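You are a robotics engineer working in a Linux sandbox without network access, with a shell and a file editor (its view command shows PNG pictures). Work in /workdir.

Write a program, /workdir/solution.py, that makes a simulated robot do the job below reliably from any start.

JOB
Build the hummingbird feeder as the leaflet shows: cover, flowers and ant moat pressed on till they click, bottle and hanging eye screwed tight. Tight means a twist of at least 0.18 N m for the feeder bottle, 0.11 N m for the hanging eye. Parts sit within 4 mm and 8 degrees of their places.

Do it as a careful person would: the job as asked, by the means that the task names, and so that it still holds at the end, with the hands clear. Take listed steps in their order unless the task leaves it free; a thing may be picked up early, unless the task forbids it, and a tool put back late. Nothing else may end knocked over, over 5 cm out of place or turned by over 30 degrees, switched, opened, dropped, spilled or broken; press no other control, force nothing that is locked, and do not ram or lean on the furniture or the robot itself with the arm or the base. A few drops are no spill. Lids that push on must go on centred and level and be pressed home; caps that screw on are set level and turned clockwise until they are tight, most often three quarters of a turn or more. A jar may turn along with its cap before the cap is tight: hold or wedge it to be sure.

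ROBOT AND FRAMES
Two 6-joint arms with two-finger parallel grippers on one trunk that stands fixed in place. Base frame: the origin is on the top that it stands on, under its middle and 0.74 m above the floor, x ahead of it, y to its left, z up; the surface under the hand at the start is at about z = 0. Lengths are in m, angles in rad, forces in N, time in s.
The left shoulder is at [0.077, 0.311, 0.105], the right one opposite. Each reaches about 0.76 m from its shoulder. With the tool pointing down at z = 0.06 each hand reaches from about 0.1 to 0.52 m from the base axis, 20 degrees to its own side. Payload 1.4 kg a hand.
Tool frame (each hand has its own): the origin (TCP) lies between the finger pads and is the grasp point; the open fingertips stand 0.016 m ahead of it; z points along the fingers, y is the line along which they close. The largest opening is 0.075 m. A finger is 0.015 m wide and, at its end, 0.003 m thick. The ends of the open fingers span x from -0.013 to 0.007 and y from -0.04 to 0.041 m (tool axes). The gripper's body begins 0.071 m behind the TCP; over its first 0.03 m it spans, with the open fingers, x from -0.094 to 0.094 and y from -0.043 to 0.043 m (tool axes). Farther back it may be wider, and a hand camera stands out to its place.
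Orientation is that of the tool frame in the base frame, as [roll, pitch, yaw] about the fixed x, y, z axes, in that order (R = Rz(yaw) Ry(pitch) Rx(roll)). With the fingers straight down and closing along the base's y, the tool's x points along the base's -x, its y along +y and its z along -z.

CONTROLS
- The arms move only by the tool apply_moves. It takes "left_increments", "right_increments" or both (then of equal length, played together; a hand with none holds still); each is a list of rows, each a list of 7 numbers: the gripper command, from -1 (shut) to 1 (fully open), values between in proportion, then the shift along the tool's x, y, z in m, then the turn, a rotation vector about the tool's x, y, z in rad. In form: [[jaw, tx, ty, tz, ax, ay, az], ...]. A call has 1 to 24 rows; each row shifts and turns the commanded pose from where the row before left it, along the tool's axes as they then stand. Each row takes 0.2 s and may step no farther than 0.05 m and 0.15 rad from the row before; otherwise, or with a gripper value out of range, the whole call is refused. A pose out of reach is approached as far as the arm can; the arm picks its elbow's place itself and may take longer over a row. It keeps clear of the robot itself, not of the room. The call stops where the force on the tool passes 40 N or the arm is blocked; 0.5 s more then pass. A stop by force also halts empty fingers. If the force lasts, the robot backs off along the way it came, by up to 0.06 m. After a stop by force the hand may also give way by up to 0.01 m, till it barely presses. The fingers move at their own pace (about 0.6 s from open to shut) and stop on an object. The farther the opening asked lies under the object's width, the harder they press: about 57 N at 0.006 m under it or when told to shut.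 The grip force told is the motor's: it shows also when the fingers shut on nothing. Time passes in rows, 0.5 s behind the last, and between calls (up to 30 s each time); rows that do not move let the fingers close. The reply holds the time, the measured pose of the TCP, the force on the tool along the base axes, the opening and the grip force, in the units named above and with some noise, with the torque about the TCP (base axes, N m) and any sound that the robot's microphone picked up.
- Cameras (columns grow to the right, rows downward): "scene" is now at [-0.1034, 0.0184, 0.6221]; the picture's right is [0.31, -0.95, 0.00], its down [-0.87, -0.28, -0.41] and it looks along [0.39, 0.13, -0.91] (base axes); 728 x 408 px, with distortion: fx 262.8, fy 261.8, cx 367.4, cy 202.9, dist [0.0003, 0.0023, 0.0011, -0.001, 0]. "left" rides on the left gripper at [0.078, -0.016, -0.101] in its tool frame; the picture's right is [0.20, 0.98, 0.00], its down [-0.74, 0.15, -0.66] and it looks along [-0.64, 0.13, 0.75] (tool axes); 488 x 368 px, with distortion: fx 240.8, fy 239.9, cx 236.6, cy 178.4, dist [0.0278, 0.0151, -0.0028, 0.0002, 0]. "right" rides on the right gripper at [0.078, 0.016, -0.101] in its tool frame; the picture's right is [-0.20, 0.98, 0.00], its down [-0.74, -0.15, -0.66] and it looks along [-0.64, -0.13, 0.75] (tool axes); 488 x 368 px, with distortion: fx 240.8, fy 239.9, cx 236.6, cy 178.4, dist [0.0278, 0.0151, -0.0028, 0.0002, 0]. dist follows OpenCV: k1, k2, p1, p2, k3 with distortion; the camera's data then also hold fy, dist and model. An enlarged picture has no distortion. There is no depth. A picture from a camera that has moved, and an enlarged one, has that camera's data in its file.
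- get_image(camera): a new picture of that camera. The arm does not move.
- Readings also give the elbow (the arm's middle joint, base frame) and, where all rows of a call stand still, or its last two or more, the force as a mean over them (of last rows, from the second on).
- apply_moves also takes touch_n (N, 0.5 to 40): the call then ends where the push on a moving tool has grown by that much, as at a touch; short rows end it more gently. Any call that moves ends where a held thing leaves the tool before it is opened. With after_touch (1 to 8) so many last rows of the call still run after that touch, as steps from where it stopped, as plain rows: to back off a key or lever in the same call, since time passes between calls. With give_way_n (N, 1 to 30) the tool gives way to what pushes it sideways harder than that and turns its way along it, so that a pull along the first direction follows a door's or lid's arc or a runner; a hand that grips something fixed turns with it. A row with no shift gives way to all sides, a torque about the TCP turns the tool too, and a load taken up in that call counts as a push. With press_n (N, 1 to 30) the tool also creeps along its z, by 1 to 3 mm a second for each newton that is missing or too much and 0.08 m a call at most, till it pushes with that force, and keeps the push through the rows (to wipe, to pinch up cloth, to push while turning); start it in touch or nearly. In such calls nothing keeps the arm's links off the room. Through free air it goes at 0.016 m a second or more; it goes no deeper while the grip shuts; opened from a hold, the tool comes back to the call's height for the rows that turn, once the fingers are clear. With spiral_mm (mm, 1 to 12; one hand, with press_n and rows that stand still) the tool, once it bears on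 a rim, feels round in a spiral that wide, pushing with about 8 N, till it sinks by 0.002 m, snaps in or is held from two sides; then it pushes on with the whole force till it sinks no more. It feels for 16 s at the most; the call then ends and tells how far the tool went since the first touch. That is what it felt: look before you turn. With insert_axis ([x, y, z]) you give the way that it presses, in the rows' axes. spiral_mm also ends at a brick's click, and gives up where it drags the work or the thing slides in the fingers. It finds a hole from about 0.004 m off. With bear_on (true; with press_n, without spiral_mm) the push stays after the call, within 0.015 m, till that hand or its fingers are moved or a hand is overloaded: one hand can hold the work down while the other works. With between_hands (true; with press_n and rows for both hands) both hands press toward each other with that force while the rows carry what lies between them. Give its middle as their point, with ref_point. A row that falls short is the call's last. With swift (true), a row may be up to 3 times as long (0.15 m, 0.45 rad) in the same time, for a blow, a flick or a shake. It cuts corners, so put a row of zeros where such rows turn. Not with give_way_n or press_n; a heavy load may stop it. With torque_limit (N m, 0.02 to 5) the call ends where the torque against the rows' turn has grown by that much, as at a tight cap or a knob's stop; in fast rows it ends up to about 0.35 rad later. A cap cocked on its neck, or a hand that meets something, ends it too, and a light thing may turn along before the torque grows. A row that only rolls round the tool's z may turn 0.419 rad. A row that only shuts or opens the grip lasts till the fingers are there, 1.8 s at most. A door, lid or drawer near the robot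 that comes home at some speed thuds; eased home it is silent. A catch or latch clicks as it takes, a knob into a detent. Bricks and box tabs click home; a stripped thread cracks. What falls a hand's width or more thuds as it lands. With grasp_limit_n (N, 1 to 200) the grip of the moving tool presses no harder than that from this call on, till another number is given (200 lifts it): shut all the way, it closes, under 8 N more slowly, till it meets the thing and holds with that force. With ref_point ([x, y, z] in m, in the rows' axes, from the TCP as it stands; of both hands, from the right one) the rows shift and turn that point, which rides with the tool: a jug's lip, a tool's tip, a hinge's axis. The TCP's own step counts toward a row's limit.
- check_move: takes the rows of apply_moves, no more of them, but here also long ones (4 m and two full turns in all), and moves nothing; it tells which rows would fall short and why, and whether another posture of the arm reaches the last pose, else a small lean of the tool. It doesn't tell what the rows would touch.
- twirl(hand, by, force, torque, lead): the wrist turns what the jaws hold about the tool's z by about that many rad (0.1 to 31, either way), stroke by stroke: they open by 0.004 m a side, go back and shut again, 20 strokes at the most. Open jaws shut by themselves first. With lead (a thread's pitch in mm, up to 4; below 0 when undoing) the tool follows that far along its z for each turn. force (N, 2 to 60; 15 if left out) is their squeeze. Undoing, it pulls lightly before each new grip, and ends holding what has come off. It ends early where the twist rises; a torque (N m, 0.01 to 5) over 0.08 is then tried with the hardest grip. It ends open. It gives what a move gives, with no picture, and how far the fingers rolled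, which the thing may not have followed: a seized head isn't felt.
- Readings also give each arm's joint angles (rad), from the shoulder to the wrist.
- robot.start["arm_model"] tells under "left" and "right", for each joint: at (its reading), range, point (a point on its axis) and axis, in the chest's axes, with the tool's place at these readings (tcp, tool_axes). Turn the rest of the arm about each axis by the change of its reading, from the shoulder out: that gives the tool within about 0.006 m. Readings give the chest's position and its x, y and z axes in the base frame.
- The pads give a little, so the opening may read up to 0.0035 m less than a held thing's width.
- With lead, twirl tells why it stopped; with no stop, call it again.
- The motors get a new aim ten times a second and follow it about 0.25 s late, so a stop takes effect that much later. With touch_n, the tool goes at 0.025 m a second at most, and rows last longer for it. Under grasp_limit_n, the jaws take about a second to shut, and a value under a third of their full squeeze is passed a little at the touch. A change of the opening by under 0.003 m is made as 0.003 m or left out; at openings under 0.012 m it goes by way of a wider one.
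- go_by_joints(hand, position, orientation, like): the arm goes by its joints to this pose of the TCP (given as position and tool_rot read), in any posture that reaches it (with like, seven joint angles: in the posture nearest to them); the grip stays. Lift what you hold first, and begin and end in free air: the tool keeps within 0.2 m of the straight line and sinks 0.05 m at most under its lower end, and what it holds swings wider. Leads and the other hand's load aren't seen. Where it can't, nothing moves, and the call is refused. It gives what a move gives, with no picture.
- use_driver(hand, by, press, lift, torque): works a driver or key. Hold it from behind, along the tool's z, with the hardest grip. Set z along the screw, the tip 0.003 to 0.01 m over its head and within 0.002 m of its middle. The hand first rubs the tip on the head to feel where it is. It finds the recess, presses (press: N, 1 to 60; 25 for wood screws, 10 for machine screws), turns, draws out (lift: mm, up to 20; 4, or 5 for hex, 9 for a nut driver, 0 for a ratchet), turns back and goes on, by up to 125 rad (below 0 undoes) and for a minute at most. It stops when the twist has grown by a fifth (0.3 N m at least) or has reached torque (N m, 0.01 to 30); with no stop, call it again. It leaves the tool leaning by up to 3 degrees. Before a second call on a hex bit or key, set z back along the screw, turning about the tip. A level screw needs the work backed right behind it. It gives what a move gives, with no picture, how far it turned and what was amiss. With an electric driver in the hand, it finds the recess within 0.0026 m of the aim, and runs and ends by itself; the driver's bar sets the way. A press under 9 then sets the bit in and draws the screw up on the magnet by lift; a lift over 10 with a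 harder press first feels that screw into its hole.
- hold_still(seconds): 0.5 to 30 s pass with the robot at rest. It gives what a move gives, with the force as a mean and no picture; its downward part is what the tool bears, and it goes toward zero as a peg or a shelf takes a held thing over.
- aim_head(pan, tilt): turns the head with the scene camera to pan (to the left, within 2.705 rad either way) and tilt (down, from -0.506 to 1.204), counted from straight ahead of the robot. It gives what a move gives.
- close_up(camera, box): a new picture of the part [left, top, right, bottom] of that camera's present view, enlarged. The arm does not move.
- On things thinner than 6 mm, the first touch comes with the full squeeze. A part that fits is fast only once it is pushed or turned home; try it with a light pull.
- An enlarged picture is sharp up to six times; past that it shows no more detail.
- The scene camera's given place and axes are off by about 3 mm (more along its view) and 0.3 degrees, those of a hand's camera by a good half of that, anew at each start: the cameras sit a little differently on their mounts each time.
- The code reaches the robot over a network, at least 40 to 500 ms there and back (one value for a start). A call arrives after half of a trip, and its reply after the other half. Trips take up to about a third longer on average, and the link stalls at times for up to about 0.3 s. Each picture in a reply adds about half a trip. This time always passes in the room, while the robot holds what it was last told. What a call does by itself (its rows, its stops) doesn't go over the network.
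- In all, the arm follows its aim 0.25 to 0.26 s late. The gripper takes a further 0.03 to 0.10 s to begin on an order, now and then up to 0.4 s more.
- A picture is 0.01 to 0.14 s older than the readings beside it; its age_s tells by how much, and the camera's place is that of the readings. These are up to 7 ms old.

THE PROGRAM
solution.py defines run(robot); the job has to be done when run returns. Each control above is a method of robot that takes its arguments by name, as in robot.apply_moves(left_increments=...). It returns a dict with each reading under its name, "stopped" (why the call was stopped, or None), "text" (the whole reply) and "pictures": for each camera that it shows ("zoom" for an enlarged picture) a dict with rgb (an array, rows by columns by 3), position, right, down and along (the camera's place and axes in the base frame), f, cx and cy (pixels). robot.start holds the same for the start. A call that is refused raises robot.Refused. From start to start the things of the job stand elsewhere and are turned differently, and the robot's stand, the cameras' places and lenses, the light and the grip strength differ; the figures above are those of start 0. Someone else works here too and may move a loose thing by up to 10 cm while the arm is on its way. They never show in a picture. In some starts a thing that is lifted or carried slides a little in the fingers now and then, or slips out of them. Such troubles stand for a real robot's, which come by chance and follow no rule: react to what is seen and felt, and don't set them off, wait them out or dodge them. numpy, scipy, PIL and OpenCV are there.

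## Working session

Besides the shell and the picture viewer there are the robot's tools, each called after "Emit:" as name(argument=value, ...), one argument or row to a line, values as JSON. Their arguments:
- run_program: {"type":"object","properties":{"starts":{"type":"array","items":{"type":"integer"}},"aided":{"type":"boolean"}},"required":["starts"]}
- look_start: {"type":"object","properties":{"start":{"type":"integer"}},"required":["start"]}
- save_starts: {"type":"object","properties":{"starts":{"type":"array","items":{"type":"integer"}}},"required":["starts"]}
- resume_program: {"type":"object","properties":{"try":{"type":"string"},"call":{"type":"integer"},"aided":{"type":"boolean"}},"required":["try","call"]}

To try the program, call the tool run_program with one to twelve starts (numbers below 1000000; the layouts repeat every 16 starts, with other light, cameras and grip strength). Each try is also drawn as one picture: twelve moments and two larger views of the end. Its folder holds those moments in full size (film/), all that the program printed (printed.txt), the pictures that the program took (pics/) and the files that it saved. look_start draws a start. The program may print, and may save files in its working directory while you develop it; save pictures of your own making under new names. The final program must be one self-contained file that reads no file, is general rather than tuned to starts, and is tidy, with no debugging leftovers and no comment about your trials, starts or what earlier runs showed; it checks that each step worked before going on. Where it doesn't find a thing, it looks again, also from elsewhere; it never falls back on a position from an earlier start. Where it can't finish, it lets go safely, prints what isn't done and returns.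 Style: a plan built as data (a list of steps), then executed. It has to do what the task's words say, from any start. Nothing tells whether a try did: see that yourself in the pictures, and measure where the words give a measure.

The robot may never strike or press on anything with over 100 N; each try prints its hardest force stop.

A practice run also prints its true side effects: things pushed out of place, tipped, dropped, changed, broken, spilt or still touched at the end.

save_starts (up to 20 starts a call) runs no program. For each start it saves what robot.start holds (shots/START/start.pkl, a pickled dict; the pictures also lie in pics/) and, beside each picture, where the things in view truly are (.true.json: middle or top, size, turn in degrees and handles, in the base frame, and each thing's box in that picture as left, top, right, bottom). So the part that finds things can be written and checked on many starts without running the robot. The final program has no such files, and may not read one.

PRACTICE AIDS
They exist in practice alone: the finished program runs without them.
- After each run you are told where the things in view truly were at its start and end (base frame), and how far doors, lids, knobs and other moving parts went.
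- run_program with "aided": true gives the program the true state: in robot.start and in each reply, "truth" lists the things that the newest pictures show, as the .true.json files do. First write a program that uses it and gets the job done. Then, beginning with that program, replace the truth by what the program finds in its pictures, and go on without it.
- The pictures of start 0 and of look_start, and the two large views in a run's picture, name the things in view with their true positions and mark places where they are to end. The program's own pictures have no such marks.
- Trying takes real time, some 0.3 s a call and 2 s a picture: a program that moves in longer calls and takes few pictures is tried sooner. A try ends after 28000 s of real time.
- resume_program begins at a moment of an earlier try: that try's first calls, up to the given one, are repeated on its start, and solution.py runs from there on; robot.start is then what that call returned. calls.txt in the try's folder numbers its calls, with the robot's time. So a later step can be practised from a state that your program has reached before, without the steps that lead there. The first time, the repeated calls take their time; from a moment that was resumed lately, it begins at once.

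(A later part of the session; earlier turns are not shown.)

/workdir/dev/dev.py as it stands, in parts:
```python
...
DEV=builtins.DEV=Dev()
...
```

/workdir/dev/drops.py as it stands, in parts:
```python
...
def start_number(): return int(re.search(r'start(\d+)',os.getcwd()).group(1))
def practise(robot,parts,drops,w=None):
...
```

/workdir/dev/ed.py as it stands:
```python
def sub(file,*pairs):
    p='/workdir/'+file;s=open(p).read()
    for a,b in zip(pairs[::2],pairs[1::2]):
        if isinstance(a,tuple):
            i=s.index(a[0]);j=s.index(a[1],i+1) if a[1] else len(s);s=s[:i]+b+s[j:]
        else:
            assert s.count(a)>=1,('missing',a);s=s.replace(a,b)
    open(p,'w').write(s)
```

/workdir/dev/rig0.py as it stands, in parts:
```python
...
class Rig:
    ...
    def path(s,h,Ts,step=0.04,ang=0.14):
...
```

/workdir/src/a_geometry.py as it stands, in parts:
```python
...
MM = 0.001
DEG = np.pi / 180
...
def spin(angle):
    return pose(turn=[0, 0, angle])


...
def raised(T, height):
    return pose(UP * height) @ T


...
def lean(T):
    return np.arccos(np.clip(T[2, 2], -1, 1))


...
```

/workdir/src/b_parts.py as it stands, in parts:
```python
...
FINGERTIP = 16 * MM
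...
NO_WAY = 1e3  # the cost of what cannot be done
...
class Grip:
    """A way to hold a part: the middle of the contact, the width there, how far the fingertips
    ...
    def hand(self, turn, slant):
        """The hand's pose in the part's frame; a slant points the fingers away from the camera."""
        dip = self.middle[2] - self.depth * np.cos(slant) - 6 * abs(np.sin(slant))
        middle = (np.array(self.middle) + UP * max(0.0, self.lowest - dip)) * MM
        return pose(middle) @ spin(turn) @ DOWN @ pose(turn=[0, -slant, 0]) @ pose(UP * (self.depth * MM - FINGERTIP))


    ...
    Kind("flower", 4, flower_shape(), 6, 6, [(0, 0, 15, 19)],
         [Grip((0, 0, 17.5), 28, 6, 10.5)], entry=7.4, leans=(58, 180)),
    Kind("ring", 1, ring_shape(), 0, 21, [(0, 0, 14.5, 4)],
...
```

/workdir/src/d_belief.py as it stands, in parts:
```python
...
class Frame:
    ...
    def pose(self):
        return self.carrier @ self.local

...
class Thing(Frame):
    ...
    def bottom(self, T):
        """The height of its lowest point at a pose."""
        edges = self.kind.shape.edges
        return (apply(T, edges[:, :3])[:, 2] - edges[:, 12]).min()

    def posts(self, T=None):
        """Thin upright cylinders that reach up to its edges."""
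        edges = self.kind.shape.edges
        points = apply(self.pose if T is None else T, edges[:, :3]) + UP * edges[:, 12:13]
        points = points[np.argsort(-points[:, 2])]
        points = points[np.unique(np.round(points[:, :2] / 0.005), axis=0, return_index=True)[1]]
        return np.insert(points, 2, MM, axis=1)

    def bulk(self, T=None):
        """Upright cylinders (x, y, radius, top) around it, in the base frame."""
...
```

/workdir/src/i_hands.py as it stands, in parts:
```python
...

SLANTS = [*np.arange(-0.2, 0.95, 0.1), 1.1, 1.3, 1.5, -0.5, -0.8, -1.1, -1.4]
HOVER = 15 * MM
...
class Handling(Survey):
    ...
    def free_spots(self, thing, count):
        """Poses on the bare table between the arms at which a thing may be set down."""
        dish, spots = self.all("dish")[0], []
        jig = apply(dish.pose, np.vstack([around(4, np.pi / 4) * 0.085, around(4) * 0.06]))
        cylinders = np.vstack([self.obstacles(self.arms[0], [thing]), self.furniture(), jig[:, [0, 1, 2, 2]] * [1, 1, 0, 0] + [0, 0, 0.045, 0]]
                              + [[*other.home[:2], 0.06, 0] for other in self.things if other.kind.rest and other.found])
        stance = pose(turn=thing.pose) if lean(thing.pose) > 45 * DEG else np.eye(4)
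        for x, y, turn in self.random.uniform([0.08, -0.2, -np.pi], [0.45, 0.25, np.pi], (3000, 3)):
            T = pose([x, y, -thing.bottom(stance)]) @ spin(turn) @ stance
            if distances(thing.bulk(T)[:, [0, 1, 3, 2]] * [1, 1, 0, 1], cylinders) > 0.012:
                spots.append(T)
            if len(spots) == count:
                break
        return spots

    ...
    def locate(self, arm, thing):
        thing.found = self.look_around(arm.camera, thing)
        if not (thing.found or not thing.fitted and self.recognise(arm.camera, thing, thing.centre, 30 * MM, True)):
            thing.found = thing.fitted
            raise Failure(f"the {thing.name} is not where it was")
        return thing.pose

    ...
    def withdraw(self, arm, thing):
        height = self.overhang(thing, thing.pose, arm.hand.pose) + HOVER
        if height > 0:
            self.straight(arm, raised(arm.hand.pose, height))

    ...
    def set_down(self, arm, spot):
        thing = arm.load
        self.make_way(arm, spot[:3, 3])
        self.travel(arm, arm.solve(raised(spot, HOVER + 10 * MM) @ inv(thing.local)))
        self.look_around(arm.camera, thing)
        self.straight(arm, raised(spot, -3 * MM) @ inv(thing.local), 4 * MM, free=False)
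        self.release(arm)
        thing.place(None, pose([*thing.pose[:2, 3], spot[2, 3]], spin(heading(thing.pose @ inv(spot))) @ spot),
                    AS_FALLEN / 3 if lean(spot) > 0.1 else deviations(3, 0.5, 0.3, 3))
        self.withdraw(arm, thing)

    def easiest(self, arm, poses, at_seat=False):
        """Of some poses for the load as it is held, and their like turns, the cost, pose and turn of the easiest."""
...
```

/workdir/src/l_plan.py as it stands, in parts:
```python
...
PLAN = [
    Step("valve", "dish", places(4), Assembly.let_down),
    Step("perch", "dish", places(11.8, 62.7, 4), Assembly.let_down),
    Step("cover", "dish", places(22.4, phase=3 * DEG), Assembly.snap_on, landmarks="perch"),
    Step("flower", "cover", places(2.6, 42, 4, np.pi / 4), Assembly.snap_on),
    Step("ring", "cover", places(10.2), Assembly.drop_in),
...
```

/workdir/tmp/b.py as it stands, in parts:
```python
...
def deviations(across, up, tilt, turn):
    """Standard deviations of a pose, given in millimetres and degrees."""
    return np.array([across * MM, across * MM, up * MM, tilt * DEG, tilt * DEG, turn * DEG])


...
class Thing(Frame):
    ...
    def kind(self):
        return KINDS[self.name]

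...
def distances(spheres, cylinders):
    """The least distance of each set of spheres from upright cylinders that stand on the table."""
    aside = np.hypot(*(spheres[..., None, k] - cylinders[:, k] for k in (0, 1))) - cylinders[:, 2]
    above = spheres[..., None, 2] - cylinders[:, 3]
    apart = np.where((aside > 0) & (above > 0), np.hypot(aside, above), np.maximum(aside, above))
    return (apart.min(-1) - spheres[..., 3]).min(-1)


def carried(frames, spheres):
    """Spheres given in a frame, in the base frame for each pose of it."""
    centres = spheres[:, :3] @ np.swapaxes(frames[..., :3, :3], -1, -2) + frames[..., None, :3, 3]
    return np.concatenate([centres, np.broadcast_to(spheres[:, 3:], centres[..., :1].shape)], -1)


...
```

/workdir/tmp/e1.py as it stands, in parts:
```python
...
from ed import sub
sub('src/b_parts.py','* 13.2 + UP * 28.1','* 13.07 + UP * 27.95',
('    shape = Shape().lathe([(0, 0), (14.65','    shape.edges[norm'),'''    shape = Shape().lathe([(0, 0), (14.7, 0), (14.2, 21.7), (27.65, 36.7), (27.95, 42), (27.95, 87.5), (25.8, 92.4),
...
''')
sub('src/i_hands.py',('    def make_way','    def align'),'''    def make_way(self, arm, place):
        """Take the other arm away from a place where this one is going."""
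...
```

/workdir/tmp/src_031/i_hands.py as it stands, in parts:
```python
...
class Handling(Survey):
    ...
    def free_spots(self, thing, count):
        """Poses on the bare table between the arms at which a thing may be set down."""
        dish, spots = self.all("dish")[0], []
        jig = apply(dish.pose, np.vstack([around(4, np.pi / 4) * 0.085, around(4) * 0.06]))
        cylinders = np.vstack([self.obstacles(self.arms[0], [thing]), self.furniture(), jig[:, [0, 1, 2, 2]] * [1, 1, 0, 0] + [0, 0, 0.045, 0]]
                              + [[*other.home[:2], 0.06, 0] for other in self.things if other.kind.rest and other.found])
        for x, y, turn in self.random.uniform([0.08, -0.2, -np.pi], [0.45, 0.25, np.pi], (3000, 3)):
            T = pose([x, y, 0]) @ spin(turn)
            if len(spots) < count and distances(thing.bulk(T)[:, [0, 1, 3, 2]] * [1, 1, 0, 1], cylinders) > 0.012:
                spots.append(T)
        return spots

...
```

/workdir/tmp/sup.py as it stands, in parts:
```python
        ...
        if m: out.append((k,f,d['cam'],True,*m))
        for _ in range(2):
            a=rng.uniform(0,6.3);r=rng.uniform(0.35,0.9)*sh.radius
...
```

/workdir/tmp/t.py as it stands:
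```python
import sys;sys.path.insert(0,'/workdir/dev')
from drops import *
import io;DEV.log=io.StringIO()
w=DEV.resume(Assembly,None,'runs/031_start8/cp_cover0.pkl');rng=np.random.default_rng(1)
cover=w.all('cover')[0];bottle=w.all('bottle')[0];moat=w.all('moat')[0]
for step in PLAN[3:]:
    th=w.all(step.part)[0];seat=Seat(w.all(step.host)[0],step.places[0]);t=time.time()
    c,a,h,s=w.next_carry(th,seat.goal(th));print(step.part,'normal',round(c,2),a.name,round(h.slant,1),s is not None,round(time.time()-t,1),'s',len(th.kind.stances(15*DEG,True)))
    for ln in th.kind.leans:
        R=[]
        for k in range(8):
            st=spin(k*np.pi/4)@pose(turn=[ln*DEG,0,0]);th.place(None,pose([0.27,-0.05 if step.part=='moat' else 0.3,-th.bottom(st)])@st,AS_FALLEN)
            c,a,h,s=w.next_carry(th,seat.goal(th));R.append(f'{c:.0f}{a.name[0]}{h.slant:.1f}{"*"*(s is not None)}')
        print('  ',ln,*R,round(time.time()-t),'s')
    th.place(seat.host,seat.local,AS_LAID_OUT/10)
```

```bash
cd /workdir && python3 - <<'E'
import sys;sys.path.insert(0,'dev')
from ed import sub
sub('src/i_hands.py',
'''        for x, y, turn in self.random.uniform([0.08''','''        stance = raised(stance, -thing.bottom(stance))
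        footprint = thing.bulk(stance)[:, [0, 1, 3, 2]] * [1, 1, 0, 1]
        for x, y, turn in self.random.uniform([0.08''',
'T = pose([x, y, -thing.bottom(stance)]) @ spin(turn) @ stance','T = pose([x, y, 0]) @ spin(turn)',
'distances(thing.bulk(T)[:, [0, 1, 3, 2]] * [1, 1, 0, 1], cylinders)','distances(carried(T, footprint), cylinders)','spots.append(T)','spots.append(T @ stance)')
sub('src/d_belief.py','np.unique(np.round(points[:, :2] / 0.005), axis=0, return_index=True)','np.unique(np.round(points[:, :2] / 0.005) @ [1, 4096], return_index=True)')
sub('tmp/t.py',"-0.05 if step.part=='moat' else 0.3","-0.05","cover=w.all","print([(t.name,(t.centre/MM).round()) for t in w.things if not t.fitted]);cover=w.all")
E
python3 tmp/t.py
```

```text
[('moat', array([ 250., -284.,   16.])), ('bottle', array([371., 497.,  59.])), ('flower', array([303., 458.,  15.])), ('flower', array([312., 404.,  15.])), ('flower', array([293., 513.,  15.])), ('flower', array([321., 350.,  15.])), ('ring', array([391., 385.,  23.])), ('eye', array([381., 444.,  24.]))]
flower normal 2.41 left -0.1 False 0.1 s 104
   58 1008r-0.5 1008r0.8 1007l0.6 1007l0.4 1008l0.0 1008l0.0 1007l0.4 1007l0.5 15 s
   180 3076r0.9 3076r0.9 3076r0.9 3076r0.9 3076r0.9 3076r0.9 3076r0.9 3076r0.9 22 s
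ring normal 1.64 left 0.1 False 0.2 s 49
   25 2l0.4 2l0.5 2l0.4 2l0.3 2l-0.2 2l-0.2 2l0.2 2l0.3 2 s
   50 3r-0.5 3r0.5 3l0.6 2l0.5 2l-0.5 2l-0.5 2l0.4 2l0.5 3 s
bottle normal 1.37 left 0.2 False 0.1 s 25
   90 4r0.9 4r0.9 6r1.5* 4l-1.1 4l-1.1 4l-1.1 4l-1.1 4r-1.1 4 s
moat normal 2.89 right 0.6 False 0.1 s 98
   25 2l0.5 2l0.5 2l0.4 2l0.3 2l0.3 2l0.3 2l0.3 2l0.4 1 s
   51 3r0.6 2r0.6 2l0.7 2l0.5 2l-0.5 2l-0.5 2l0.5 2l0.6 2 s
   90 4r0.8 4r0.9 4r1.1 4l1.1 4l-1.1 4r0.9 4l0.9 4l1.1 26 s
   155 1012r1.5 1012r1.5 3017l1.1 1012l1.5 3014l1.5 1012r1.5 1012r1.5 1013l1.5 40 s
   180 3019r1.5 3019r1.5 3019r1.5 3019r1.5 3019r1.5 3019r1.5 3019r1.5 3019r1.5 52 s
eye normal 2.04 left 0.4 False 0.1 s 36
   95 9r0.9 9r0.9 10r1.3 10l-1.1 10r1.5 9r0.9 9l1.1 10r-1.1 1 s
```

```bash
cd /workdir && python3 - <<'E'
import sys;sys.path.insert(0,'dev')
from ed import sub
sub('src/b_parts.py','[Grip((0, 0, 17.5), 28, 6, 10.5)], entry=7.4','''[Grip((0, 0, 17.5), 28, 6, 10.5), Grip((0, 0, 17.5), 29.5, 6, 10.5, (np.pi / 6,), 4),
          Grip((0, 0, 9.5), 16, 2, 0, (0.0, np.pi / 6), NO_WAY)], entry=7.4''')
sub('src/i_hands.py','1.1, 1.3, 1.5, -0.5, -0.8, -1.1, -1.4]','1.1, 1.3, 1.5, 2.3, -0.5, -0.8, -1.1, -1.4, -2.3]',
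'''        stance = raised(stance, -thing''','''        if lean(stance) > 120 * DEG:  # upside down, it is first laid on its side
            stance = pose(turn=[88 * DEG, 0, 0])
        stance = raised(stance, -thing''',
'''deviations(3, 0.5, 0.3, 3))
        self.withdraw(arm, thing)
''','''deviations(3, 0.5, 0.3, 3))
        self.withdraw(arm, thing)
        self.locate(arm, thing)
''')
sub('tmp/t.py','PLAN[3:]','PLAN[3:4]+PLAN[5:7]','in th.kind.leans','in th.kind.leans[-2:]')
E
python3 tmp/t.py | tail -8
cat > solution.py <<'E'
import sys;sys.path.insert(0,'/workdir/dev')
from drops import *
DEV.maxfails=7
CASES={
 38:(['cover','ring','bottle'],[('bottle','lift',0.9)]),
 42:(['cover','ring','bottle'],[('bottle','carry',0.45)]),
 43:(['cover','ring'],[('ring','lift',0.9),('ring','carry',0.75)]),
 37:(['cover','ring'],[('ring','carry',0.45)]),
 39:(['valve','cover','ring'],[('valve','carry',0.8),('cover','carry',0.5)]),
 34:(['valve','cover','ring'],[('valve','seat',0.2),('cover','seat',0.2)]),
 35:(['cover','flower'],[('flower','lift',0.9),('flower','seat',0.2)]),
 36:(['cover','flower'],[('flower','carry',0.45)]),
 41:(['cover','flower'],[('flower','carry',0.75)]),
 44:(['perch'],[('perch','seat',0.2),('perch','carry',0.7)]),
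 45:(['cover','bottle','moat'],[('moat','carry',0.5)]),
 46:(['cover','bottle','moat','eye'],[('eye','lift',0.9)]),
}
def run(robot): practise(robot,*CASES[start_number()])
E
```

```text
flower normal 2.41 left -0.1 False 0.2 s 104
   58 9l1.1* 7r0.6 8r0.7 7l0.6 8r0.7 7r0.6 7l0.5 7l0.7 5 s
   180 2021r2.3* 1036r-2.3* 1036r-2.3* 1036r-2.3* 1036r-2.3* 1036r-2.3* 1036r-2.3* 1036r-2.3* 32 s
bottle normal 1.37 left 0.2 False 0.1 s 25
   90 4r0.9 4r0.9 6r1.5* 4l-1.1 4l-1.1 4l-1.1 4l-1.1 4r-1.1 4 s
moat normal 2.89 right 0.6 False 0.1 s 98
   155 7r-2.3* 7r-2.3* 8r2.3* 8l-2.3* 8l-2.3* 7r-2.3* 7r-2.3* 7r-2.3* 25 s
   180 1013r2.3* 1013r2.3* 1013r2.3* 1013r2.3* 1013r2.3* 1013r2.3* 1012r2.3* 1013r2.3* 51 s
```

```bash
cd /workdir && python3 - <<'E'
import sys;sys.path.insert(0,'dev')
from ed import sub
sub('src/i_hands.py','1.5, 2.3, -0.5, -0.8, -1.1, -1.4, -2.3]','1.5, 2.5, -0.5, -0.8, -1.1, -1.4, -2.42]','88 * DEG','102 * DEG')
sub('src/b_parts.py','''        dip = self.middle[2] - self.depth * np.cos(slant)''','''        depth = self.depth if abs(slant) < 2 else 2
        dip = self.middle[2] - depth * np.cos(slant)''','(self.depth * MM - FINGERTIP)','(depth * MM - FINGERTIP)')
sub('tmp/t.py','PLAN[5:7]','PLAN[6:7]','leans[-2:]','leans[-1:]','range(8)','range(2)')
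E
python3 tmp/t.py | tail -4
```

```text
flower normal 2.41 left -0.1 False 0.1 s 104
   180 1014r2.5* 1014r2.5* 5 s
moat normal 3.16 right 0.0 True 5.6 s 98
   180 9r2.5* 9r2.5* 11 s
```

Emit:
run_program(
  starts=[38,42,43,37,39,34,35,36,41,44,45,46],
)

```text
start 38: the program ran to its end; ended at 591 s after 347 calls; force stops 0; side effects: none; picture: runs/033_start38/film.png
truly, at the start (base frame, m): float valve middle [0.152, 0.062, 0.009], turned -68.0 degrees; perch middle [0.34, -0.036, 0.005], turned -156.0 degrees; perch middle [0.326, -0.109, 0.005], turned -178.0 degrees; perch middle [0.388, -0.189, 0.005], turned -153.0 degrees; perch middle [0.357, -0.267, 0.005], turned 156.0 degrees; sealing ring middle [0.322, 0.374, 0.023], turned -60.0 degrees; feeder cover middle [0.18, -0.143, 0.014], turned -108.0 degrees; flower port middle [0.186, 0.46, 0.016], turned -60.0 degrees; flower port middle [0.241, 0.365, 0.016], turned -60.0 degrees; flower port middle [0.268, 0.317, 0.016], turned -60.0 degrees; feeder bottle middle [0.264, 0.474, 0.059], turned -60.0 degrees; ant moat middle [0.275, -0.319, 0.017], turned -122.0 degrees; hanging eye middle [0.292, 0.426, 0.026], turned -60.0 degrees; leaflet middle [0.534, 0.157, 0.133], turned -87.0 degrees; feeder dish middle [0.288, 0.15, 0.02], turned -90.0 degrees; parts board middle [0.262, 0.417, 0.011], turned -60.0 degrees
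truly, at the end (base frame, m): float valve middle [0.152, 0.062, 0.009], turned -68.0 degrees; perch middle [0.34, -0.036, 0.005], turned -156.0 degrees; perch middle [0.326, -0.109, 0.005], turned -178.0 degrees; perch middle [0.388, -0.189, 0.005], turned -153.0 degrees; perch middle [0.357, -0.267, 0.005], turned 156.0 degrees; feeder cover middle [0.288, 0.15, 0.042], turned -89.0 degrees; flower port middle [0.186, 0.46, 0.016], turned -60.0 degrees; flower port middle [0.213, 0.412, 0.016], turned -60.0 degrees; flower port middle [0.241, 0.365, 0.016], turned -60.0 degrees; flower port middle [0.268, 0.317, 0.016], turned -60.0 degrees; feeder bottle middle [0.288, 0.15, 0.097], turned 77.0 degrees; ant moat middle [0.275, -0.319, 0.017], turned -122.0 degrees; hanging eye middle [0.292, 0.426, 0.026], turned -60.0 degrees; parts board middle [0.262, 0.417, 0.011], turned -60.0 degrees
done cover
done ring
DROP ('bottle', 'lift', 0.9)
from [260.2 477.5 87.8]
FAILURE the left arm was stopped on its way
done bottle

start 42: the program crashed; ended at 560 s after 329 calls; force stops 2, the hardest at 54 N; side effects: bf cover is still touched; picture: runs/033_start42/film.png
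truly, at the start (base frame, m): float valve middle [0.09, 0.072, 0.009], turned -121.0 degrees; perch middle [0.263, -0.009, 0.005], turned 148.0 degrees; perch middle [0.421, -0.113, 0.005], turned 177.0 degrees; perch middle [0.343, -0.19, 0.005], turned -166.0 degrees; perch middle [0.455, -0.205, 0.005], turned -173.0 degrees; sealing ring middle [0.406, 0.317, 0.023], turned -95.0 degrees; feeder cover middle [0.176, -0.136, 0.014], turned -98.0 degrees; flower port middle [0.343, 0.465, 0.016], turned -95.0 degrees; flower port middle [0.338, 0.41, 0.016], turned -95.0 degrees; flower port middle [0.334, 0.356, 0.016], turned -95.0 degrees; flower port middle [0.329, 0.301, 0.016], turned -95.0 degrees; feeder bottle middle [0.415, 0.431, 0.059], turned -95.0 degrees; ant moat middle [0.266, -0.278, 0.017], turned -90.0 degrees; hanging eye middle [0.411, 0.377, 0.026], turned -95.0 degrees; parts board middle [0.382, 0.387, 0.011], turned -95.0 degrees; feeder dish middle [0.288, 0.15, 0.02], turned -90.0 degrees
truly, at the end (base frame, m): float valve middle [0.077, 0.075, 0.009], turned -118.0 degrees; perch middle [0.421, -0.113, 0.005], turned 177.0 degrees; perch middle [0.343, -0.19, 0.005], turned -166.0 degrees; perch middle [0.455, -0.205, 0.005], turned -173.0 degrees; sealing ring middle [0.288, 0.15, 0.04], turned -68.0 degrees; feeder cover middle [0.288, 0.15, 0.042], turned -89.0 degrees; flower port middle [0.333, 0.266, 0.016], turned -94.0 degrees; feeder bottle middle [0.465, 0.158, 0.028], turned -177.0 degrees; ant moat middle [0.266, -0.278, 0.017], turned -90.0 degrees; feeder dish middle [0.288, 0.15, 0.02], turned -90.0 degrees; parts board middle [0.383, 0.353, 0.011], turned -93.0 degrees; leaflet middle [0.582, 0.142, 0.133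], turned -89.0 degrees
done cover
done ring
DROP ('bottle', 'carry', 0.45)
from [420.2 293.9 187.9]
FAILURE the left arm was stopped on its way
FAILURE the bottle is not where it was
FAILURE the left arm was stopped on its way
FAILURE the right arm was stopped on its way
FAILURE the left arm was stopped on its way
FAILURE the left arm was stopped on its way
FAILURE the left arm was stopped on its way
too many failures

start 43: the program crashed; ended at 698 s after 416 calls; force stops 0; side effects: none; picture: runs/033_start43/film.png
truly, at the start (base frame, m): float valve middle [0.201, -0.005, 0.009], turned -90.0 degrees; perch middle [0.371, -0.029, 0.005], turned 168.0 degrees; perch middle [0.3, 0.008, 0.005], turned 146.0 degrees; perch middle [0.393, -0.127, 0.005], turned 163.0 degrees; perch middle [0.382, -0.262, 0.005], turned -144.0 degrees; sealing ring middle [0.287, 0.353, 0.023], turned -71.0 degrees; feeder cover middle [0.163, -0.125, 0.014], turned -94.0 degrees; flower port middle [0.188, 0.411, 0.016], turned -71.0 degrees; flower port middle [0.206, 0.359, 0.016], turned -71.0 degrees; flower port middle [0.224, 0.307, 0.016], turned -71.0 degrees; feeder bottle middle [0.25, 0.461, 0.059], turned -71.0 degrees; ant moat middle [0.222, -0.272, 0.017], turned -79.0 degrees; hanging eye middle [0.268, 0.409, 0.026], turned -71.0 degrees; parts board middle [0.237, 0.406, 0.011], turned -71.0 degrees; leaflet middle [0.501, 0.268, 0.133], turned -81.0 degrees; feeder dish middle [0.238, 0.15, 0.02], turned -90.0 degrees
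truly, at the end (base frame, m): float valve middle [0.201, -0.005, 0.009], turned -90.0 degrees; perch middle [0.371, -0.029, 0.005], turned 168.0 degrees; perch middle [0.3, 0.008, 0.005], turned 146.0 degrees; perch middle [0.393, -0.127, 0.005], turned 163.0 degrees; perch middle [0.382, -0.262, 0.005], turned -144.0 degrees; sealing ring middle [0.251, 0.176, 0.05], turned -51.0 degrees; feeder cover middle [0.238, 0.15, 0.042], turned -87.0 degrees; flower port middle [0.17, 0.463, 0.016], turned -71.0 degrees; flower port middle [0.188, 0.411, 0.016], turned -71.0 degrees; flower port middle [0.223, 0.307, 0.016], turned -71.0 degrees; feeder bottle middle [0.25, 0.462, 0.059], turned -71.0 degrees; ant moat middle [0.222, -0.272, 0.017], turned -79.0 degrees; feeder dish middle [0.238, 0.15, 0.02], turned -90.0 degrees; leaflet middle [0.501, 0.268, 0.133], turned -81.0 degrees
done cover
DROP ('ring', 'lift', 0.9)
from [283.9 353.0 53.3]
FAILURE the left arm was stopped on its way
DROP ('ring', 'carry', 0.75)
from [243.1 162.8 74.4]
FAILURE the left arm was stopped on its way
FAILURE the ring does not lie as it did
FAILURE the ring does not lie as it did
FAILURE the ring is not where it was
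FAILURE the ring does not lie as it did
FAILURE the ring does not lie as it did
too many failures

start 37: the program crashed; ended at 531 s after 290 calls; force stops 0; side effects: none; picture: runs/033_start37/film.png
truly, at the start (base frame, m): float valve middle [0.158, -0.006, 0.009], turned -92.0 degrees; perch middle [0.324, -0.003, 0.005], turned -150.0 degrees; perch middle [0.452, -0.111, 0.005], turned -150.0 degrees; perch middle [0.32, -0.156, 0.005], turned 162.0 degrees; perch middle [0.454, -0.261, 0.005], turned 161.0 degrees; sealing ring middle [0.395, 0.32, 0.023], turned -93.0 degrees; feeder cover middle [0.196, -0.148, 0.014], turned -75.0 degrees; flower port middle [0.327, 0.465, 0.016], turned -93.0 degrees; flower port middle [0.324, 0.411, 0.016], turned -93.0 degrees; flower port middle [0.322, 0.356, 0.016], turned -93.0 degrees; flower port middle [0.319, 0.301, 0.016], turned -93.0 degrees; feeder bottle middle [0.401, 0.434, 0.059], turned -93.0 degrees; ant moat middle [0.232, -0.309, 0.017], turned -98.0 degrees; hanging eye middle [0.398, 0.38, 0.026], turned -93.0 degrees; parts board middle [0.368, 0.388, 0.011], turned -93.0 degrees; feeder dish middle [0.288, 0.15, 0.02], turned -90.0 degrees
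truly, at the end (base frame, m): float valve middle [0.158, -0.006, 0.009], turned -92.0 degrees; perch middle [0.324, -0.003, 0.005], turned -150.0 degrees; perch middle [0.452, -0.111, 0.005], turned -150.0 degrees; perch middle [0.32, -0.156, 0.005], turned 162.0 degrees; perch middle [0.454, -0.261, 0.005], turned 161.0 degrees; sealing ring middle [0.354, 0.232, 0.008], turned -78.0 degrees; feeder cover middle [0.288, 0.15, 0.042], turned -87.0 degrees; flower port middle [0.327, 0.465, 0.016], turned -93.0 degrees; flower port middle [0.324, 0.411, 0.016], turned -93.0 degrees; flower port middle [0.322, 0.356, 0.016], turned -93.0 degrees; flower port middle [0.319, 0.301, 0.016], turned -93.0 degrees; feeder bottle middle [0.401, 0.434, 0.059], turned -93.0 degrees; ant moat middle [0.232, -0.309, 0.017], turned -98.0 degrees; hanging eye middle [0.398, 0.38, 0.026], turned -93.0 degrees; feeder dish middle [0.288, 0.15, 0.02], turned -90.0 degrees; parts board middle [0.368, 0.388, 0.011], turned -93.0 degrees
FAILURE the cover is not where it was
done cover
DROP ('ring', 'carry', 0.45)
from [351.1 220.0 79.1]
FAILURE the left arm was stopped on its way
FAILURE the ring does not lie as it did
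FAILURE the ring is not where it was
FAILURE the ring does not lie as it did
FAILURE the ring does not lie as it did
FAILURE the ring is not where it was
too many failures

start 39: the program ran to its end; ended at 541 s after 266 calls; force stops 0; side effects: none; picture: runs/033_start39/film.png
truly, at the start (base frame, m): float valve middle [0.084, 0.066, 0.009], turned -103.0 degrees; perch middle [0.357, -0.022, 0.005], turned -173.0 degrees; perch middle [0.222, 0.009, 0.005], turned 172.0 degrees; perch middle [0.352, -0.131, 0.005], turned 163.0 degrees; perch middle [0.472, -0.145, 0.005], turned -166.0 degrees; sealing ring middle [0.291, 0.348, 0.023], turned -105.0 degrees; feeder cover middle [0.195, -0.13, 0.014], turned -101.0 degrees; flower port middle [0.255, 0.504, 0.016], turned -105.0 degrees; flower port middle [0.241, 0.451, 0.016], turned -105.0 degrees; flower port middle [0.227, 0.398, 0.016], turned -105.0 degrees; flower port middle [0.212, 0.345, 0.016], turned -105.0 degrees; feeder bottle middle [0.32, 0.458, 0.059], turned -105.0 degrees; ant moat middle [0.218, -0.27, 0.017], turned -85.0 degrees; hanging eye middle [0.306, 0.405, 0.026], turned -105.0 degrees; parts board middle [0.279, 0.42, 0.011], turned -105.0 degrees; feeder dish middle [0.288, 0.15, 0.02], turned -90.0 degrees
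truly, at the end (base frame, m): float valve middle [0.287, 0.151, 0.019], turned 77.0 degrees; perch middle [0.359, -0.022, 0.005], turned -173.0 degrees; perch middle [0.219, 0.012, 0.005], turned 173.0 degrees; perch middle [0.352, -0.131, 0.005], turned 163.0 degrees; perch middle [0.472, -0.145, 0.005], turned -166.0 degrees; sealing ring middle [0.286, 0.151, 0.04], turned -58.0 degrees; feeder cover middle [0.288, 0.15, 0.042], turned -87.0 degrees; flower port middle [0.255, 0.504, 0.016], turned -105.0 degrees; flower port middle [0.241, 0.451, 0.016], turned -105.0 degrees; flower port middle [0.227, 0.398, 0.016], turned -105.0 degrees; flower port middle [0.212, 0.345, 0.016], turned -105.0 degrees; feeder bottle middle [0.32, 0.458, 0.059], turned -105.0 degrees; ant moat middle [0.218, -0.27, 0.017], turned -85.0 degrees; hanging eye middle [0.306, 0.405, 0.026], turned -105.0 degrees; parts board middle [0.279, 0.42, 0.011], turned -105.0 degrees
FAILURE the left arm was stopped on its way
DROP ('valve', 'carry', 0.8)
from [270.7 125.7 68.3]
FAILURE the right arm was stopped on its way
done valve
DROP ('cover', 'carry', 0.5)
from [285.4 18.3 77.8]
FAILURE the left arm was stopped on its way
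done cover
done ring

start 34: the program ran to its end; ended at 405 s after 209 calls; force stops 0; side effects: none; picture: runs/033_start34/film.png
truly, at the start (base frame, m): float valve middle [0.133, 0.013, 0.009], turned -113.0 degrees; perch middle [0.298, 0.009, 0.005], turned 179.0 degrees; perch middle [0.36, -0.103, 0.005], turned -165.0 degrees; perch middle [0.306, -0.181, 0.005], turned -167.0 degrees; perch middle [0.496, -0.162, 0.005], turned -180.0 degrees; sealing ring middle [0.271, 0.393, 0.023], turned -77.0 degrees; feeder cover middle [0.169, -0.135, 0.014], turned -86.0 degrees; flower port middle [0.166, 0.514, 0.016], turned -77.0 degrees; flower port middle [0.178, 0.46, 0.016], turned -77.0 degrees; flower port middle [0.203, 0.353, 0.016], turned -77.0 degrees; feeder bottle middle [0.245, 0.504, 0.059], turned -77.0 degrees; ant moat middle [0.237, -0.29, 0.017], turned -74.0 degrees; feeder dish middle [0.288, 0.15, 0.02], turned -90.0 degrees; parts board middle [0.226, 0.451, 0.011], turned -77.0 degrees; leaflet middle [0.569, 0.097, 0.133], turned -84.0 degrees
truly, at the end (base frame, m): float valve middle [0.288, 0.15, 0.019], turned -26.0 degrees; perch middle [0.298, 0.009, 0.005], turned 179.0 degrees; perch middle [0.36, -0.103, 0.005], turned -165.0 degrees; perch middle [0.306, -0.181, 0.005], turned -167.0 degrees; perch middle [0.496, -0.162, 0.005], turned -180.0 degrees; sealing ring middle [0.288, 0.15, 0.04], turned -40.0 degrees; feeder cover middle [0.288, 0.151, 0.042], turned -87.0 degrees; flower port middle [0.165, 0.515, 0.016], turned -77.0 degrees; flower port middle [0.178, 0.462, 0.016], turned -77.0 degrees; flower port middle [0.19, 0.408, 0.016], turned -77.0 degrees; flower port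 middle [0.203, 0.355, 0.016], turned -77.0 degrees; feeder bottle middle [0.245, 0.506, 0.059], turned -77.0 degrees; ant moat middle [0.237, -0.29, 0.017], turned -74.0 degrees; hanging eye middle [0.257, 0.452, 0.026], turned -77.0 degrees; parts board middle [0.226, 0.453, 0.011], turned -77.0 degrees
DROP ('valve', 'seat', 0.2)
from [286.6 153.4 47.7]
FAILURE the left arm was stopped on its way
done valve
DROP ('cover', 'seat', 0.2)
from [289.2 151.8 60.3]
FAILURE the left arm was stopped on its way
done cover
done ring

start 35: the program crashed; ended at 440 s after 323 calls; force stops 0; side effects: none; picture: runs/033_start35/film.png
truly, at the start (base frame, m): float valve middle [0.174, -0.024, 0.009], turned -91.0 degrees; perch middle [0.285, -0.018, 0.005], turned 172.0 degrees; perch middle [0.426, -0.033, 0.005], turned -159.0 degrees; perch middle [0.321, -0.116, 0.005], turned 180.0 degrees; perch middle [0.364, -0.256, 0.005], turned -171.0 degrees; sealing ring middle [0.265, 0.335, 0.023], turned -78.0 degrees; feeder cover middle [0.171, -0.151, 0.014], turned -100.0 degrees; flower port middle [0.185, 0.351, 0.016], turned -78.0 degrees; flower port middle [0.196, 0.297, 0.016], turned -78.0 degrees; feeder bottle middle [0.242, 0.447, 0.059], turned -78.0 degrees; ant moat middle [0.237, -0.309, 0.017], turned -66.0 degrees; hanging eye middle [0.253, 0.393, 0.026], turned -78.0 degrees; parts board middle [0.222, 0.394, 0.011], turned -78.0 degrees; feeder dish middle [0.288, 0.15, 0.02], turned -90.0 degrees; leaflet middle [0.554, 0.248, 0.133], turned -89.0 degrees
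truly, at the end (base frame, m): float valve middle [0.174, -0.024, 0.009], turned -91.0 degrees; perch middle [0.285, -0.018, 0.005], turned 172.0 degrees; perch middle [0.426, -0.033, 0.005], turned -159.0 degrees; perch middle [0.321, -0.116, 0.005], turned 180.0 degrees; perch middle [0.364, -0.256, 0.005], turned -171.0 degrees; sealing ring middle [0.265, 0.335, 0.023], turned -78.0 degrees; feeder cover middle [0.288, 0.15, 0.042], turned -87.0 degrees; flower port middle [0.024, 0.18, 0.01], turned 136.0 degrees; flower port middle [0.196, 0.297, 0.016], turned -78.0 degrees; feeder bottle middle [0.242, 0.447, 0.059], turned -78.0 degrees; ant moat middle [0.237, -0.309, 0.017], turned -66.0 degrees; feeder dish middle [0.288, 0.15, 0.02], turned -90.0 degrees; parts board middle [0.222, 0.394, 0.011], turned -78.0 degrees
done cover
DROP ('flower', 'lift', 0.9)
from [162.6 460.8 40.6]
FAILURE the left arm was stopped on its way
DROP ('flower', 'seat', 0.2)
from [257.9 181.6 59.5]
FAILURE the left arm was stopped on its way
FAILURE the fingers did not close on the flower
FAILURE the flower is not where it was
FAILURE the fingers did not close on the flower
FAILURE neither hand can bring the flower to its place
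FAILURE neither hand can bring the flower to its place
too many failures

start 36: the program crashed; ended at 526 s after 354 calls; force stops 1, the hardest at 44 N; side effects: bf cover is still touched; picture: runs/033_start36/film.png
truly, at the start (base frame, m): float valve middle [0.287, 0.006, 0.009], turned -102.0 degrees; perch middle [0.379, -0.011, 0.005], turned 172.0 degrees; perch middle [0.358, -0.088, 0.005], turned 154.0 degrees; perch middle [0.482, -0.181, 0.005], turned 170.0 degrees; perch middle [0.331, -0.297, 0.005], turned 172.0 degrees; sealing ring middle [0.412, 0.378, 0.023], turned -85.0 degrees; feeder cover middle [0.181, -0.151, 0.014], turned -80.0 degrees; flower port middle [0.324, 0.512, 0.016], turned -85.0 degrees; flower port middle [0.329, 0.458, 0.016], turned -85.0 degrees; flower port middle [0.334, 0.403, 0.016], turned -85.0 degrees; flower port middle [0.339, 0.348, 0.016], turned -85.0 degrees; feeder bottle middle [0.401, 0.492, 0.059], turned -85.0 degrees; ant moat middle [0.235, -0.291, 0.017], turned -114.0 degrees; hanging eye middle [0.406, 0.437, 0.026], turned -85.0 degrees; parts board middle [0.375, 0.442, 0.011], turned -85.0 degrees; feeder dish middle [0.288, 0.15, 0.02], turned -90.0 degrees
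truly, at the end (base frame, m): float valve middle [0.287, 0.006, 0.009], turned -102.0 degrees; perch middle [0.379, -0.011, 0.005], turned 172.0 degrees; perch middle [0.358, -0.088, 0.005], turned 154.0 degrees; perch middle [0.482, -0.181, 0.005], turned 170.0 degrees; perch middle [0.331, -0.297, 0.005], turned 172.0 degrees; feeder cover middle [0.288, 0.15, 0.042], turned -87.0 degrees; flower port middle [0.256, 0.178, 0.041], turned 110.0 degrees; feeder bottle middle [0.404, 0.492, 0.059], turned -80.0 degrees; ant moat middle [0.235, -0.291, 0.017], turned -114.0 degrees; hanging eye middle [0.413, 0.438, 0.026], turned -80.0 degrees; feeder dish middle [0.288, 0.15, 0.02], turned -90.0 degrees; leaflet middle [0.529, 0.077, 0.133], turned -86.0 degrees; parts board middle [0.383, 0.44, 0.011], turned -80.0 degrees
done cover
DROP ('flower', 'carry', 0.45)
from [320.1 280.3 64.4]
FAILURE the left arm was stopped on its way
FAILURE the flower does not lie as it did
FAILURE the fingers did not close on the flower
FAILURE the flower does not lie as it did
FAILURE the left arm was stopped on its way
FAILURE the flower did not click
FAILURE the left arm was stopped on its way
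too many failures

start 41: the program ran to its end; ended at 574 s after 355 calls; force stops 0; side effects: none; picture: runs/033_start41/film.png
truly, at the start (base frame, m): float valve middle [0.234, -0.001, 0.009], turned -82.0 degrees; perch middle [0.308, -0.017, 0.005], turned -170.0 degrees; perch middle [0.431, -0.052, 0.005], turned 146.0 degrees; perch middle [0.438, -0.166, 0.005], turned 163.0 degrees; perch middle [0.433, -0.276, 0.005], turned 154.0 degrees; sealing ring middle [0.4, 0.386, 0.023], turned -56.0 degrees; feeder cover middle [0.231, -0.156, 0.014], turned -82.0 degrees; flower port middle [0.258, 0.462, 0.016], turned -56.0 degrees; flower port middle [0.289, 0.417, 0.016], turned -56.0 degrees; flower port middle [0.32, 0.371, 0.016], turned -56.0 degrees; flower port middle [0.35, 0.325, 0.016], turned -56.0 degrees; feeder bottle middle [0.336, 0.481, 0.059], turned -56.0 degrees; ant moat middle [0.249, -0.281, 0.017], turned -70.0 degrees; hanging eye middle [0.367, 0.435, 0.026], turned -56.0 degrees; parts board middle [0.337, 0.425, 0.011], turned -56.0 degrees; feeder dish middle [0.288, 0.15, 0.02], turned -90.0 degrees
truly, at the end (base frame, m): float valve middle [0.234, -0.001, 0.009], turned -82.0 degrees; perch middle [0.308, -0.017, 0.005], turned -170.0 degrees; perch middle [0.431, -0.052, 0.005], turned 146.0 degrees; perch middle [0.438, -0.166, 0.005], turned 163.0 degrees; perch middle [0.433, -0.276, 0.005], turned 154.0 degrees; sealing ring middle [0.4, 0.386, 0.023], turned -56.0 degrees; feeder cover middle [0.288, 0.15, 0.042], turned -87.0 degrees; flower port middle [0.259, 0.119, 0.04], turned 18.0 degrees; flower port middle [0.316, 0.181, 0.04], turned 78.0 degrees; flower port middle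 [0.319, 0.122, 0.04], turned -72.0 degrees; flower port middle [0.256, 0.178, 0.04], turned 108.0 degrees; feeder bottle middle [0.336, 0.481, 0.059], turned -56.0 degrees; ant moat middle [0.249, -0.281, 0.017], turned -70.0 degrees; hanging eye middle [0.367, 0.436, 0.026], turned -56.0 degrees
done cover
DROP ('flower', 'carry', 0.75)
from [262.8 179.5 62.6]
FAILURE the left arm was stopped on its way
FAILURE the flower did not click
FAILURE the left arm was stopped on its way
FAILURE the left arm was stopped on its way
done flower

start 44: the program ran to its end; ended at 743 s after 408 calls; force stops 0; side effects: none; picture: runs/033_start44/film.png
truly, at the start (base frame, m): float valve middle [0.118, 0.009, 0.009], turned -56.0 degrees; perch middle [0.336, 0.007, 0.005], turned -137.0 degrees; perch middle [0.364, -0.073, 0.005], turned -162.0 degrees; perch middle [0.412, -0.162, 0.005], turned -158.0 degrees; perch middle [0.323, -0.28, 0.005], turned -168.0 degrees; sealing ring middle [0.399, 0.315, 0.023], turned -92.0 degrees; feeder cover middle [0.222, -0.136, 0.014], turned -76.0 degrees; flower port middle [0.33, 0.46, 0.016], turned -92.0 degrees; flower port middle [0.327, 0.405, 0.016], turned -92.0 degrees; flower port middle [0.325, 0.35, 0.016], turned -92.0 degrees; flower port middle [0.323, 0.295, 0.016], turned -92.0 degrees; feeder bottle middle [0.403, 0.43, 0.059], turned -92.0 degrees; ant moat middle [0.237, -0.289, 0.017], turned -89.0 degrees; hanging eye middle [0.401, 0.375, 0.026], turned -92.0 degrees; parts board middle [0.372, 0.383, 0.011], turned -92.0 degrees; feeder dish middle [0.288, 0.15, 0.02], turned -90.0 degrees
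truly, at the end (base frame, m): float valve middle [0.118, 0.009, 0.009], turned -56.0 degrees; perch middle [0.366, 0.151, 0.023], turned 0.0 degrees; perch middle [0.209, 0.151, 0.023], turned 180.0 degrees; perch middle [0.287, 0.229, 0.023], turned 90.0 degrees; perch middle [0.287, 0.072, 0.023], turned -90.0 degrees; sealing ring middle [0.399, 0.315, 0.023], turned -92.0 degrees; feeder cover middle [0.222, -0.136, 0.014], turned -76.0 degrees; flower port middle [0.33, 0.46, 0.016], turned -92.0 degrees; flower port middle [0.327, 0.405, 0.016], turned -92.0 degrees; flower port middle [0.325, 0.35, 0.016], turned -92.0 degrees; flower port middle [0.323, 0.295, 0.016], turned -92.0 degrees; feeder bottle middle [0.403, 0.43, 0.059], turned -92.0 degrees; ant moat middle [0.237, -0.289, 0.017], turned -89.0 degrees; hanging eye middle [0.401, 0.375, 0.026], turned -92.0 degrees
DROP ('perch', 'seat', 0.2)
from [286.9 68.3 46.5]
FAILURE the right arm was stopped on its way
DROP ('perch', 'carry', 0.7)
from [275.9 69.2 49.3]
FAILURE the left arm was stopped on its way
FAILURE the perch is not where it was
done perch

start 45: the program crashed; ended at 683 s after 410 calls; force stops 1, the hardest at 45 N; side effects: bf moat is still touched; picture: runs/033_start45/film.png
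truly, at the start (base frame, m): float valve middle [0.077, 0.116, 0.009], turned -52.0 degrees; perch middle [0.347, -0.002, 0.005], turned 175.0 degrees; perch middle [0.412, -0.094, 0.005], turned 149.0 degrees; perch middle [0.435, -0.197, 0.005], turned 156.0 degrees; perch middle [0.365, -0.208, 0.005], turned -159.0 degrees; sealing ring middle [0.312, 0.323, 0.023], turned -101.0 degrees; feeder cover middle [0.227, -0.145, 0.014], turned -69.0 degrees; flower port middle [0.245, 0.368, 0.016], turned -101.0 degrees; flower port middle [0.234, 0.314, 0.016], turned -101.0 degrees; feeder bottle middle [0.334, 0.435, 0.059], turned -101.0 degrees; ant moat middle [0.264, -0.318, 0.017], turned -63.0 degrees; hanging eye middle [0.323, 0.381, 0.026], turned -101.0 degrees; leaflet middle [0.533, 0.17, 0.133], turned -96.0 degrees; parts board middle [0.295, 0.394, 0.011], turned -101.0 degrees; feeder dish middle [0.288, 0.15, 0.02], turned -90.0 degrees
truly, at the end (base frame, m): float valve middle [0.077, 0.116, 0.009], turned -52.0 degrees; perch middle [0.357, -0.031, 0.005], turned 120.0 degrees; perch middle [0.365, -0.208, 0.005], turned -159.0 degrees; sealing ring middle [0.312, 0.323, 0.023], turned -101.0 degrees; feeder cover middle [0.288, 0.15, 0.042], turned 1.0 degrees; flower port middle [0.265, 0.476, 0.016], turned -101.0 degrees; flower port middle [0.255, 0.422, 0.016], turned -101.0 degrees; flower port middle [0.245, 0.368, 0.016], turned -101.0 degrees; flower port middle [0.234, 0.314, 0.016], turned -101.0 degrees; feeder bottle middle [0.288, 0.15, 0.097], turned 178.0 degrees; ant moat middle [0.281, 0.049, 0.028], turned -51.0 degrees; hanging eye middle [0.323, 0.381, 0.026], turned -101.0 degrees; feeder dish middle [0.288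, 0.15, 0.02], turned -90.0 degrees; leaflet middle [0.533, 0.17, 0.133], turned -96.0 degrees; parts board middle [0.295, 0.394, 0.011], turned -101.0 degrees
FAILURE the right arm was stopped on its way
done cover
done bottle
DROP ('moat', 'carry', 0.5)
from [362.9 -72.7 159.7]
FAILURE the right arm was stopped on its way
FAILURE the right arm was stopped on its way
FAILURE there is no room to set the moat down
FAILURE the right hand cannot bring the moat to its place
FAILURE there is no room to set the moat down
FAILURE the right hand cannot bring the moat to its place
too many failures

start 46: the program ran to its end; ended at 1160 s after 726 calls; force stops 0; side effects: none; picture: runs/033_start46/film.png
truly, at the start (base frame, m): float valve middle [0.097, 0.092, 0.009], turned -97.0 degrees; perch middle [0.292, 0.004, 0.005], turned 149.0 degrees; perch middle [0.283, -0.094, 0.005], turned 153.0 degrees; perch middle [0.377, -0.171, 0.005], turned -153.0 degrees; perch middle [0.45, -0.233, 0.005], turned 152.0 degrees; sealing ring middle [0.298, 0.342, 0.023], turned -68.0 degrees; feeder cover middle [0.142, -0.132, 0.014], turned -100.0 degrees; flower port middle [0.176, 0.446, 0.016], turned -68.0 degrees; flower port middle [0.217, 0.344, 0.016], turned -68.0 degrees; flower port middle [0.237, 0.293, 0.016], turned -68.0 degrees; ant moat middle [0.287, -0.314, 0.017], turned -112.0 degrees; hanging eye middle [0.276, 0.398, 0.026], turned -68.0 degrees; feeder dish middle [0.288, 0.15, 0.02], turned -90.0 degrees; parts board middle [0.245, 0.394, 0.011], turned -68.0 degrees; leaflet middle [0.521, 0.115, 0.133], turned -88.0 degrees
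truly, at the end (base frame, m): float valve middle [0.097, 0.092, 0.009], turned -97.0 degrees; perch middle [0.292, 0.004, 0.005], turned 149.0 degrees; perch middle [0.283, -0.094, 0.005], turned 153.0 degrees; perch middle [0.377, -0.171, 0.005], turned -153.0 degrees; perch middle [0.45, -0.233, 0.005], turned 152.0 degrees; sealing ring middle [0.298, 0.343, 0.023], turned -68.0 degrees; feeder cover middle [0.288, 0.15, 0.042], turned -89.0 degrees; flower port middle [0.176, 0.447, 0.016], turned -68.0 degrees; flower port middle [0.196, 0.395, 0.016], turned -68.0 degrees; flower port middle [0.217, 0.344, 0.016], turned -68.0 degrees; flower port middle [0.237, 0.293, 0.016], turned -68.0 degrees; feeder bottle middle [0.288, 0.15, 0.097], turned 175.0 degrees; ant moat middle [0.288, 0.15, 0.157], turned 9.0 degrees; hanging eye middle [0.288, 0.15, 0.186], turned 141.0 degrees; parts board middle [0.246, 0.394, 0.011], turned -68.0 degrees
done cover
done bottle
done moat
DROP ('eye', 'lift', 0.9)
from [279.1 400.1 51.4]
FAILURE the left arm was stopped on its way
done eye
```

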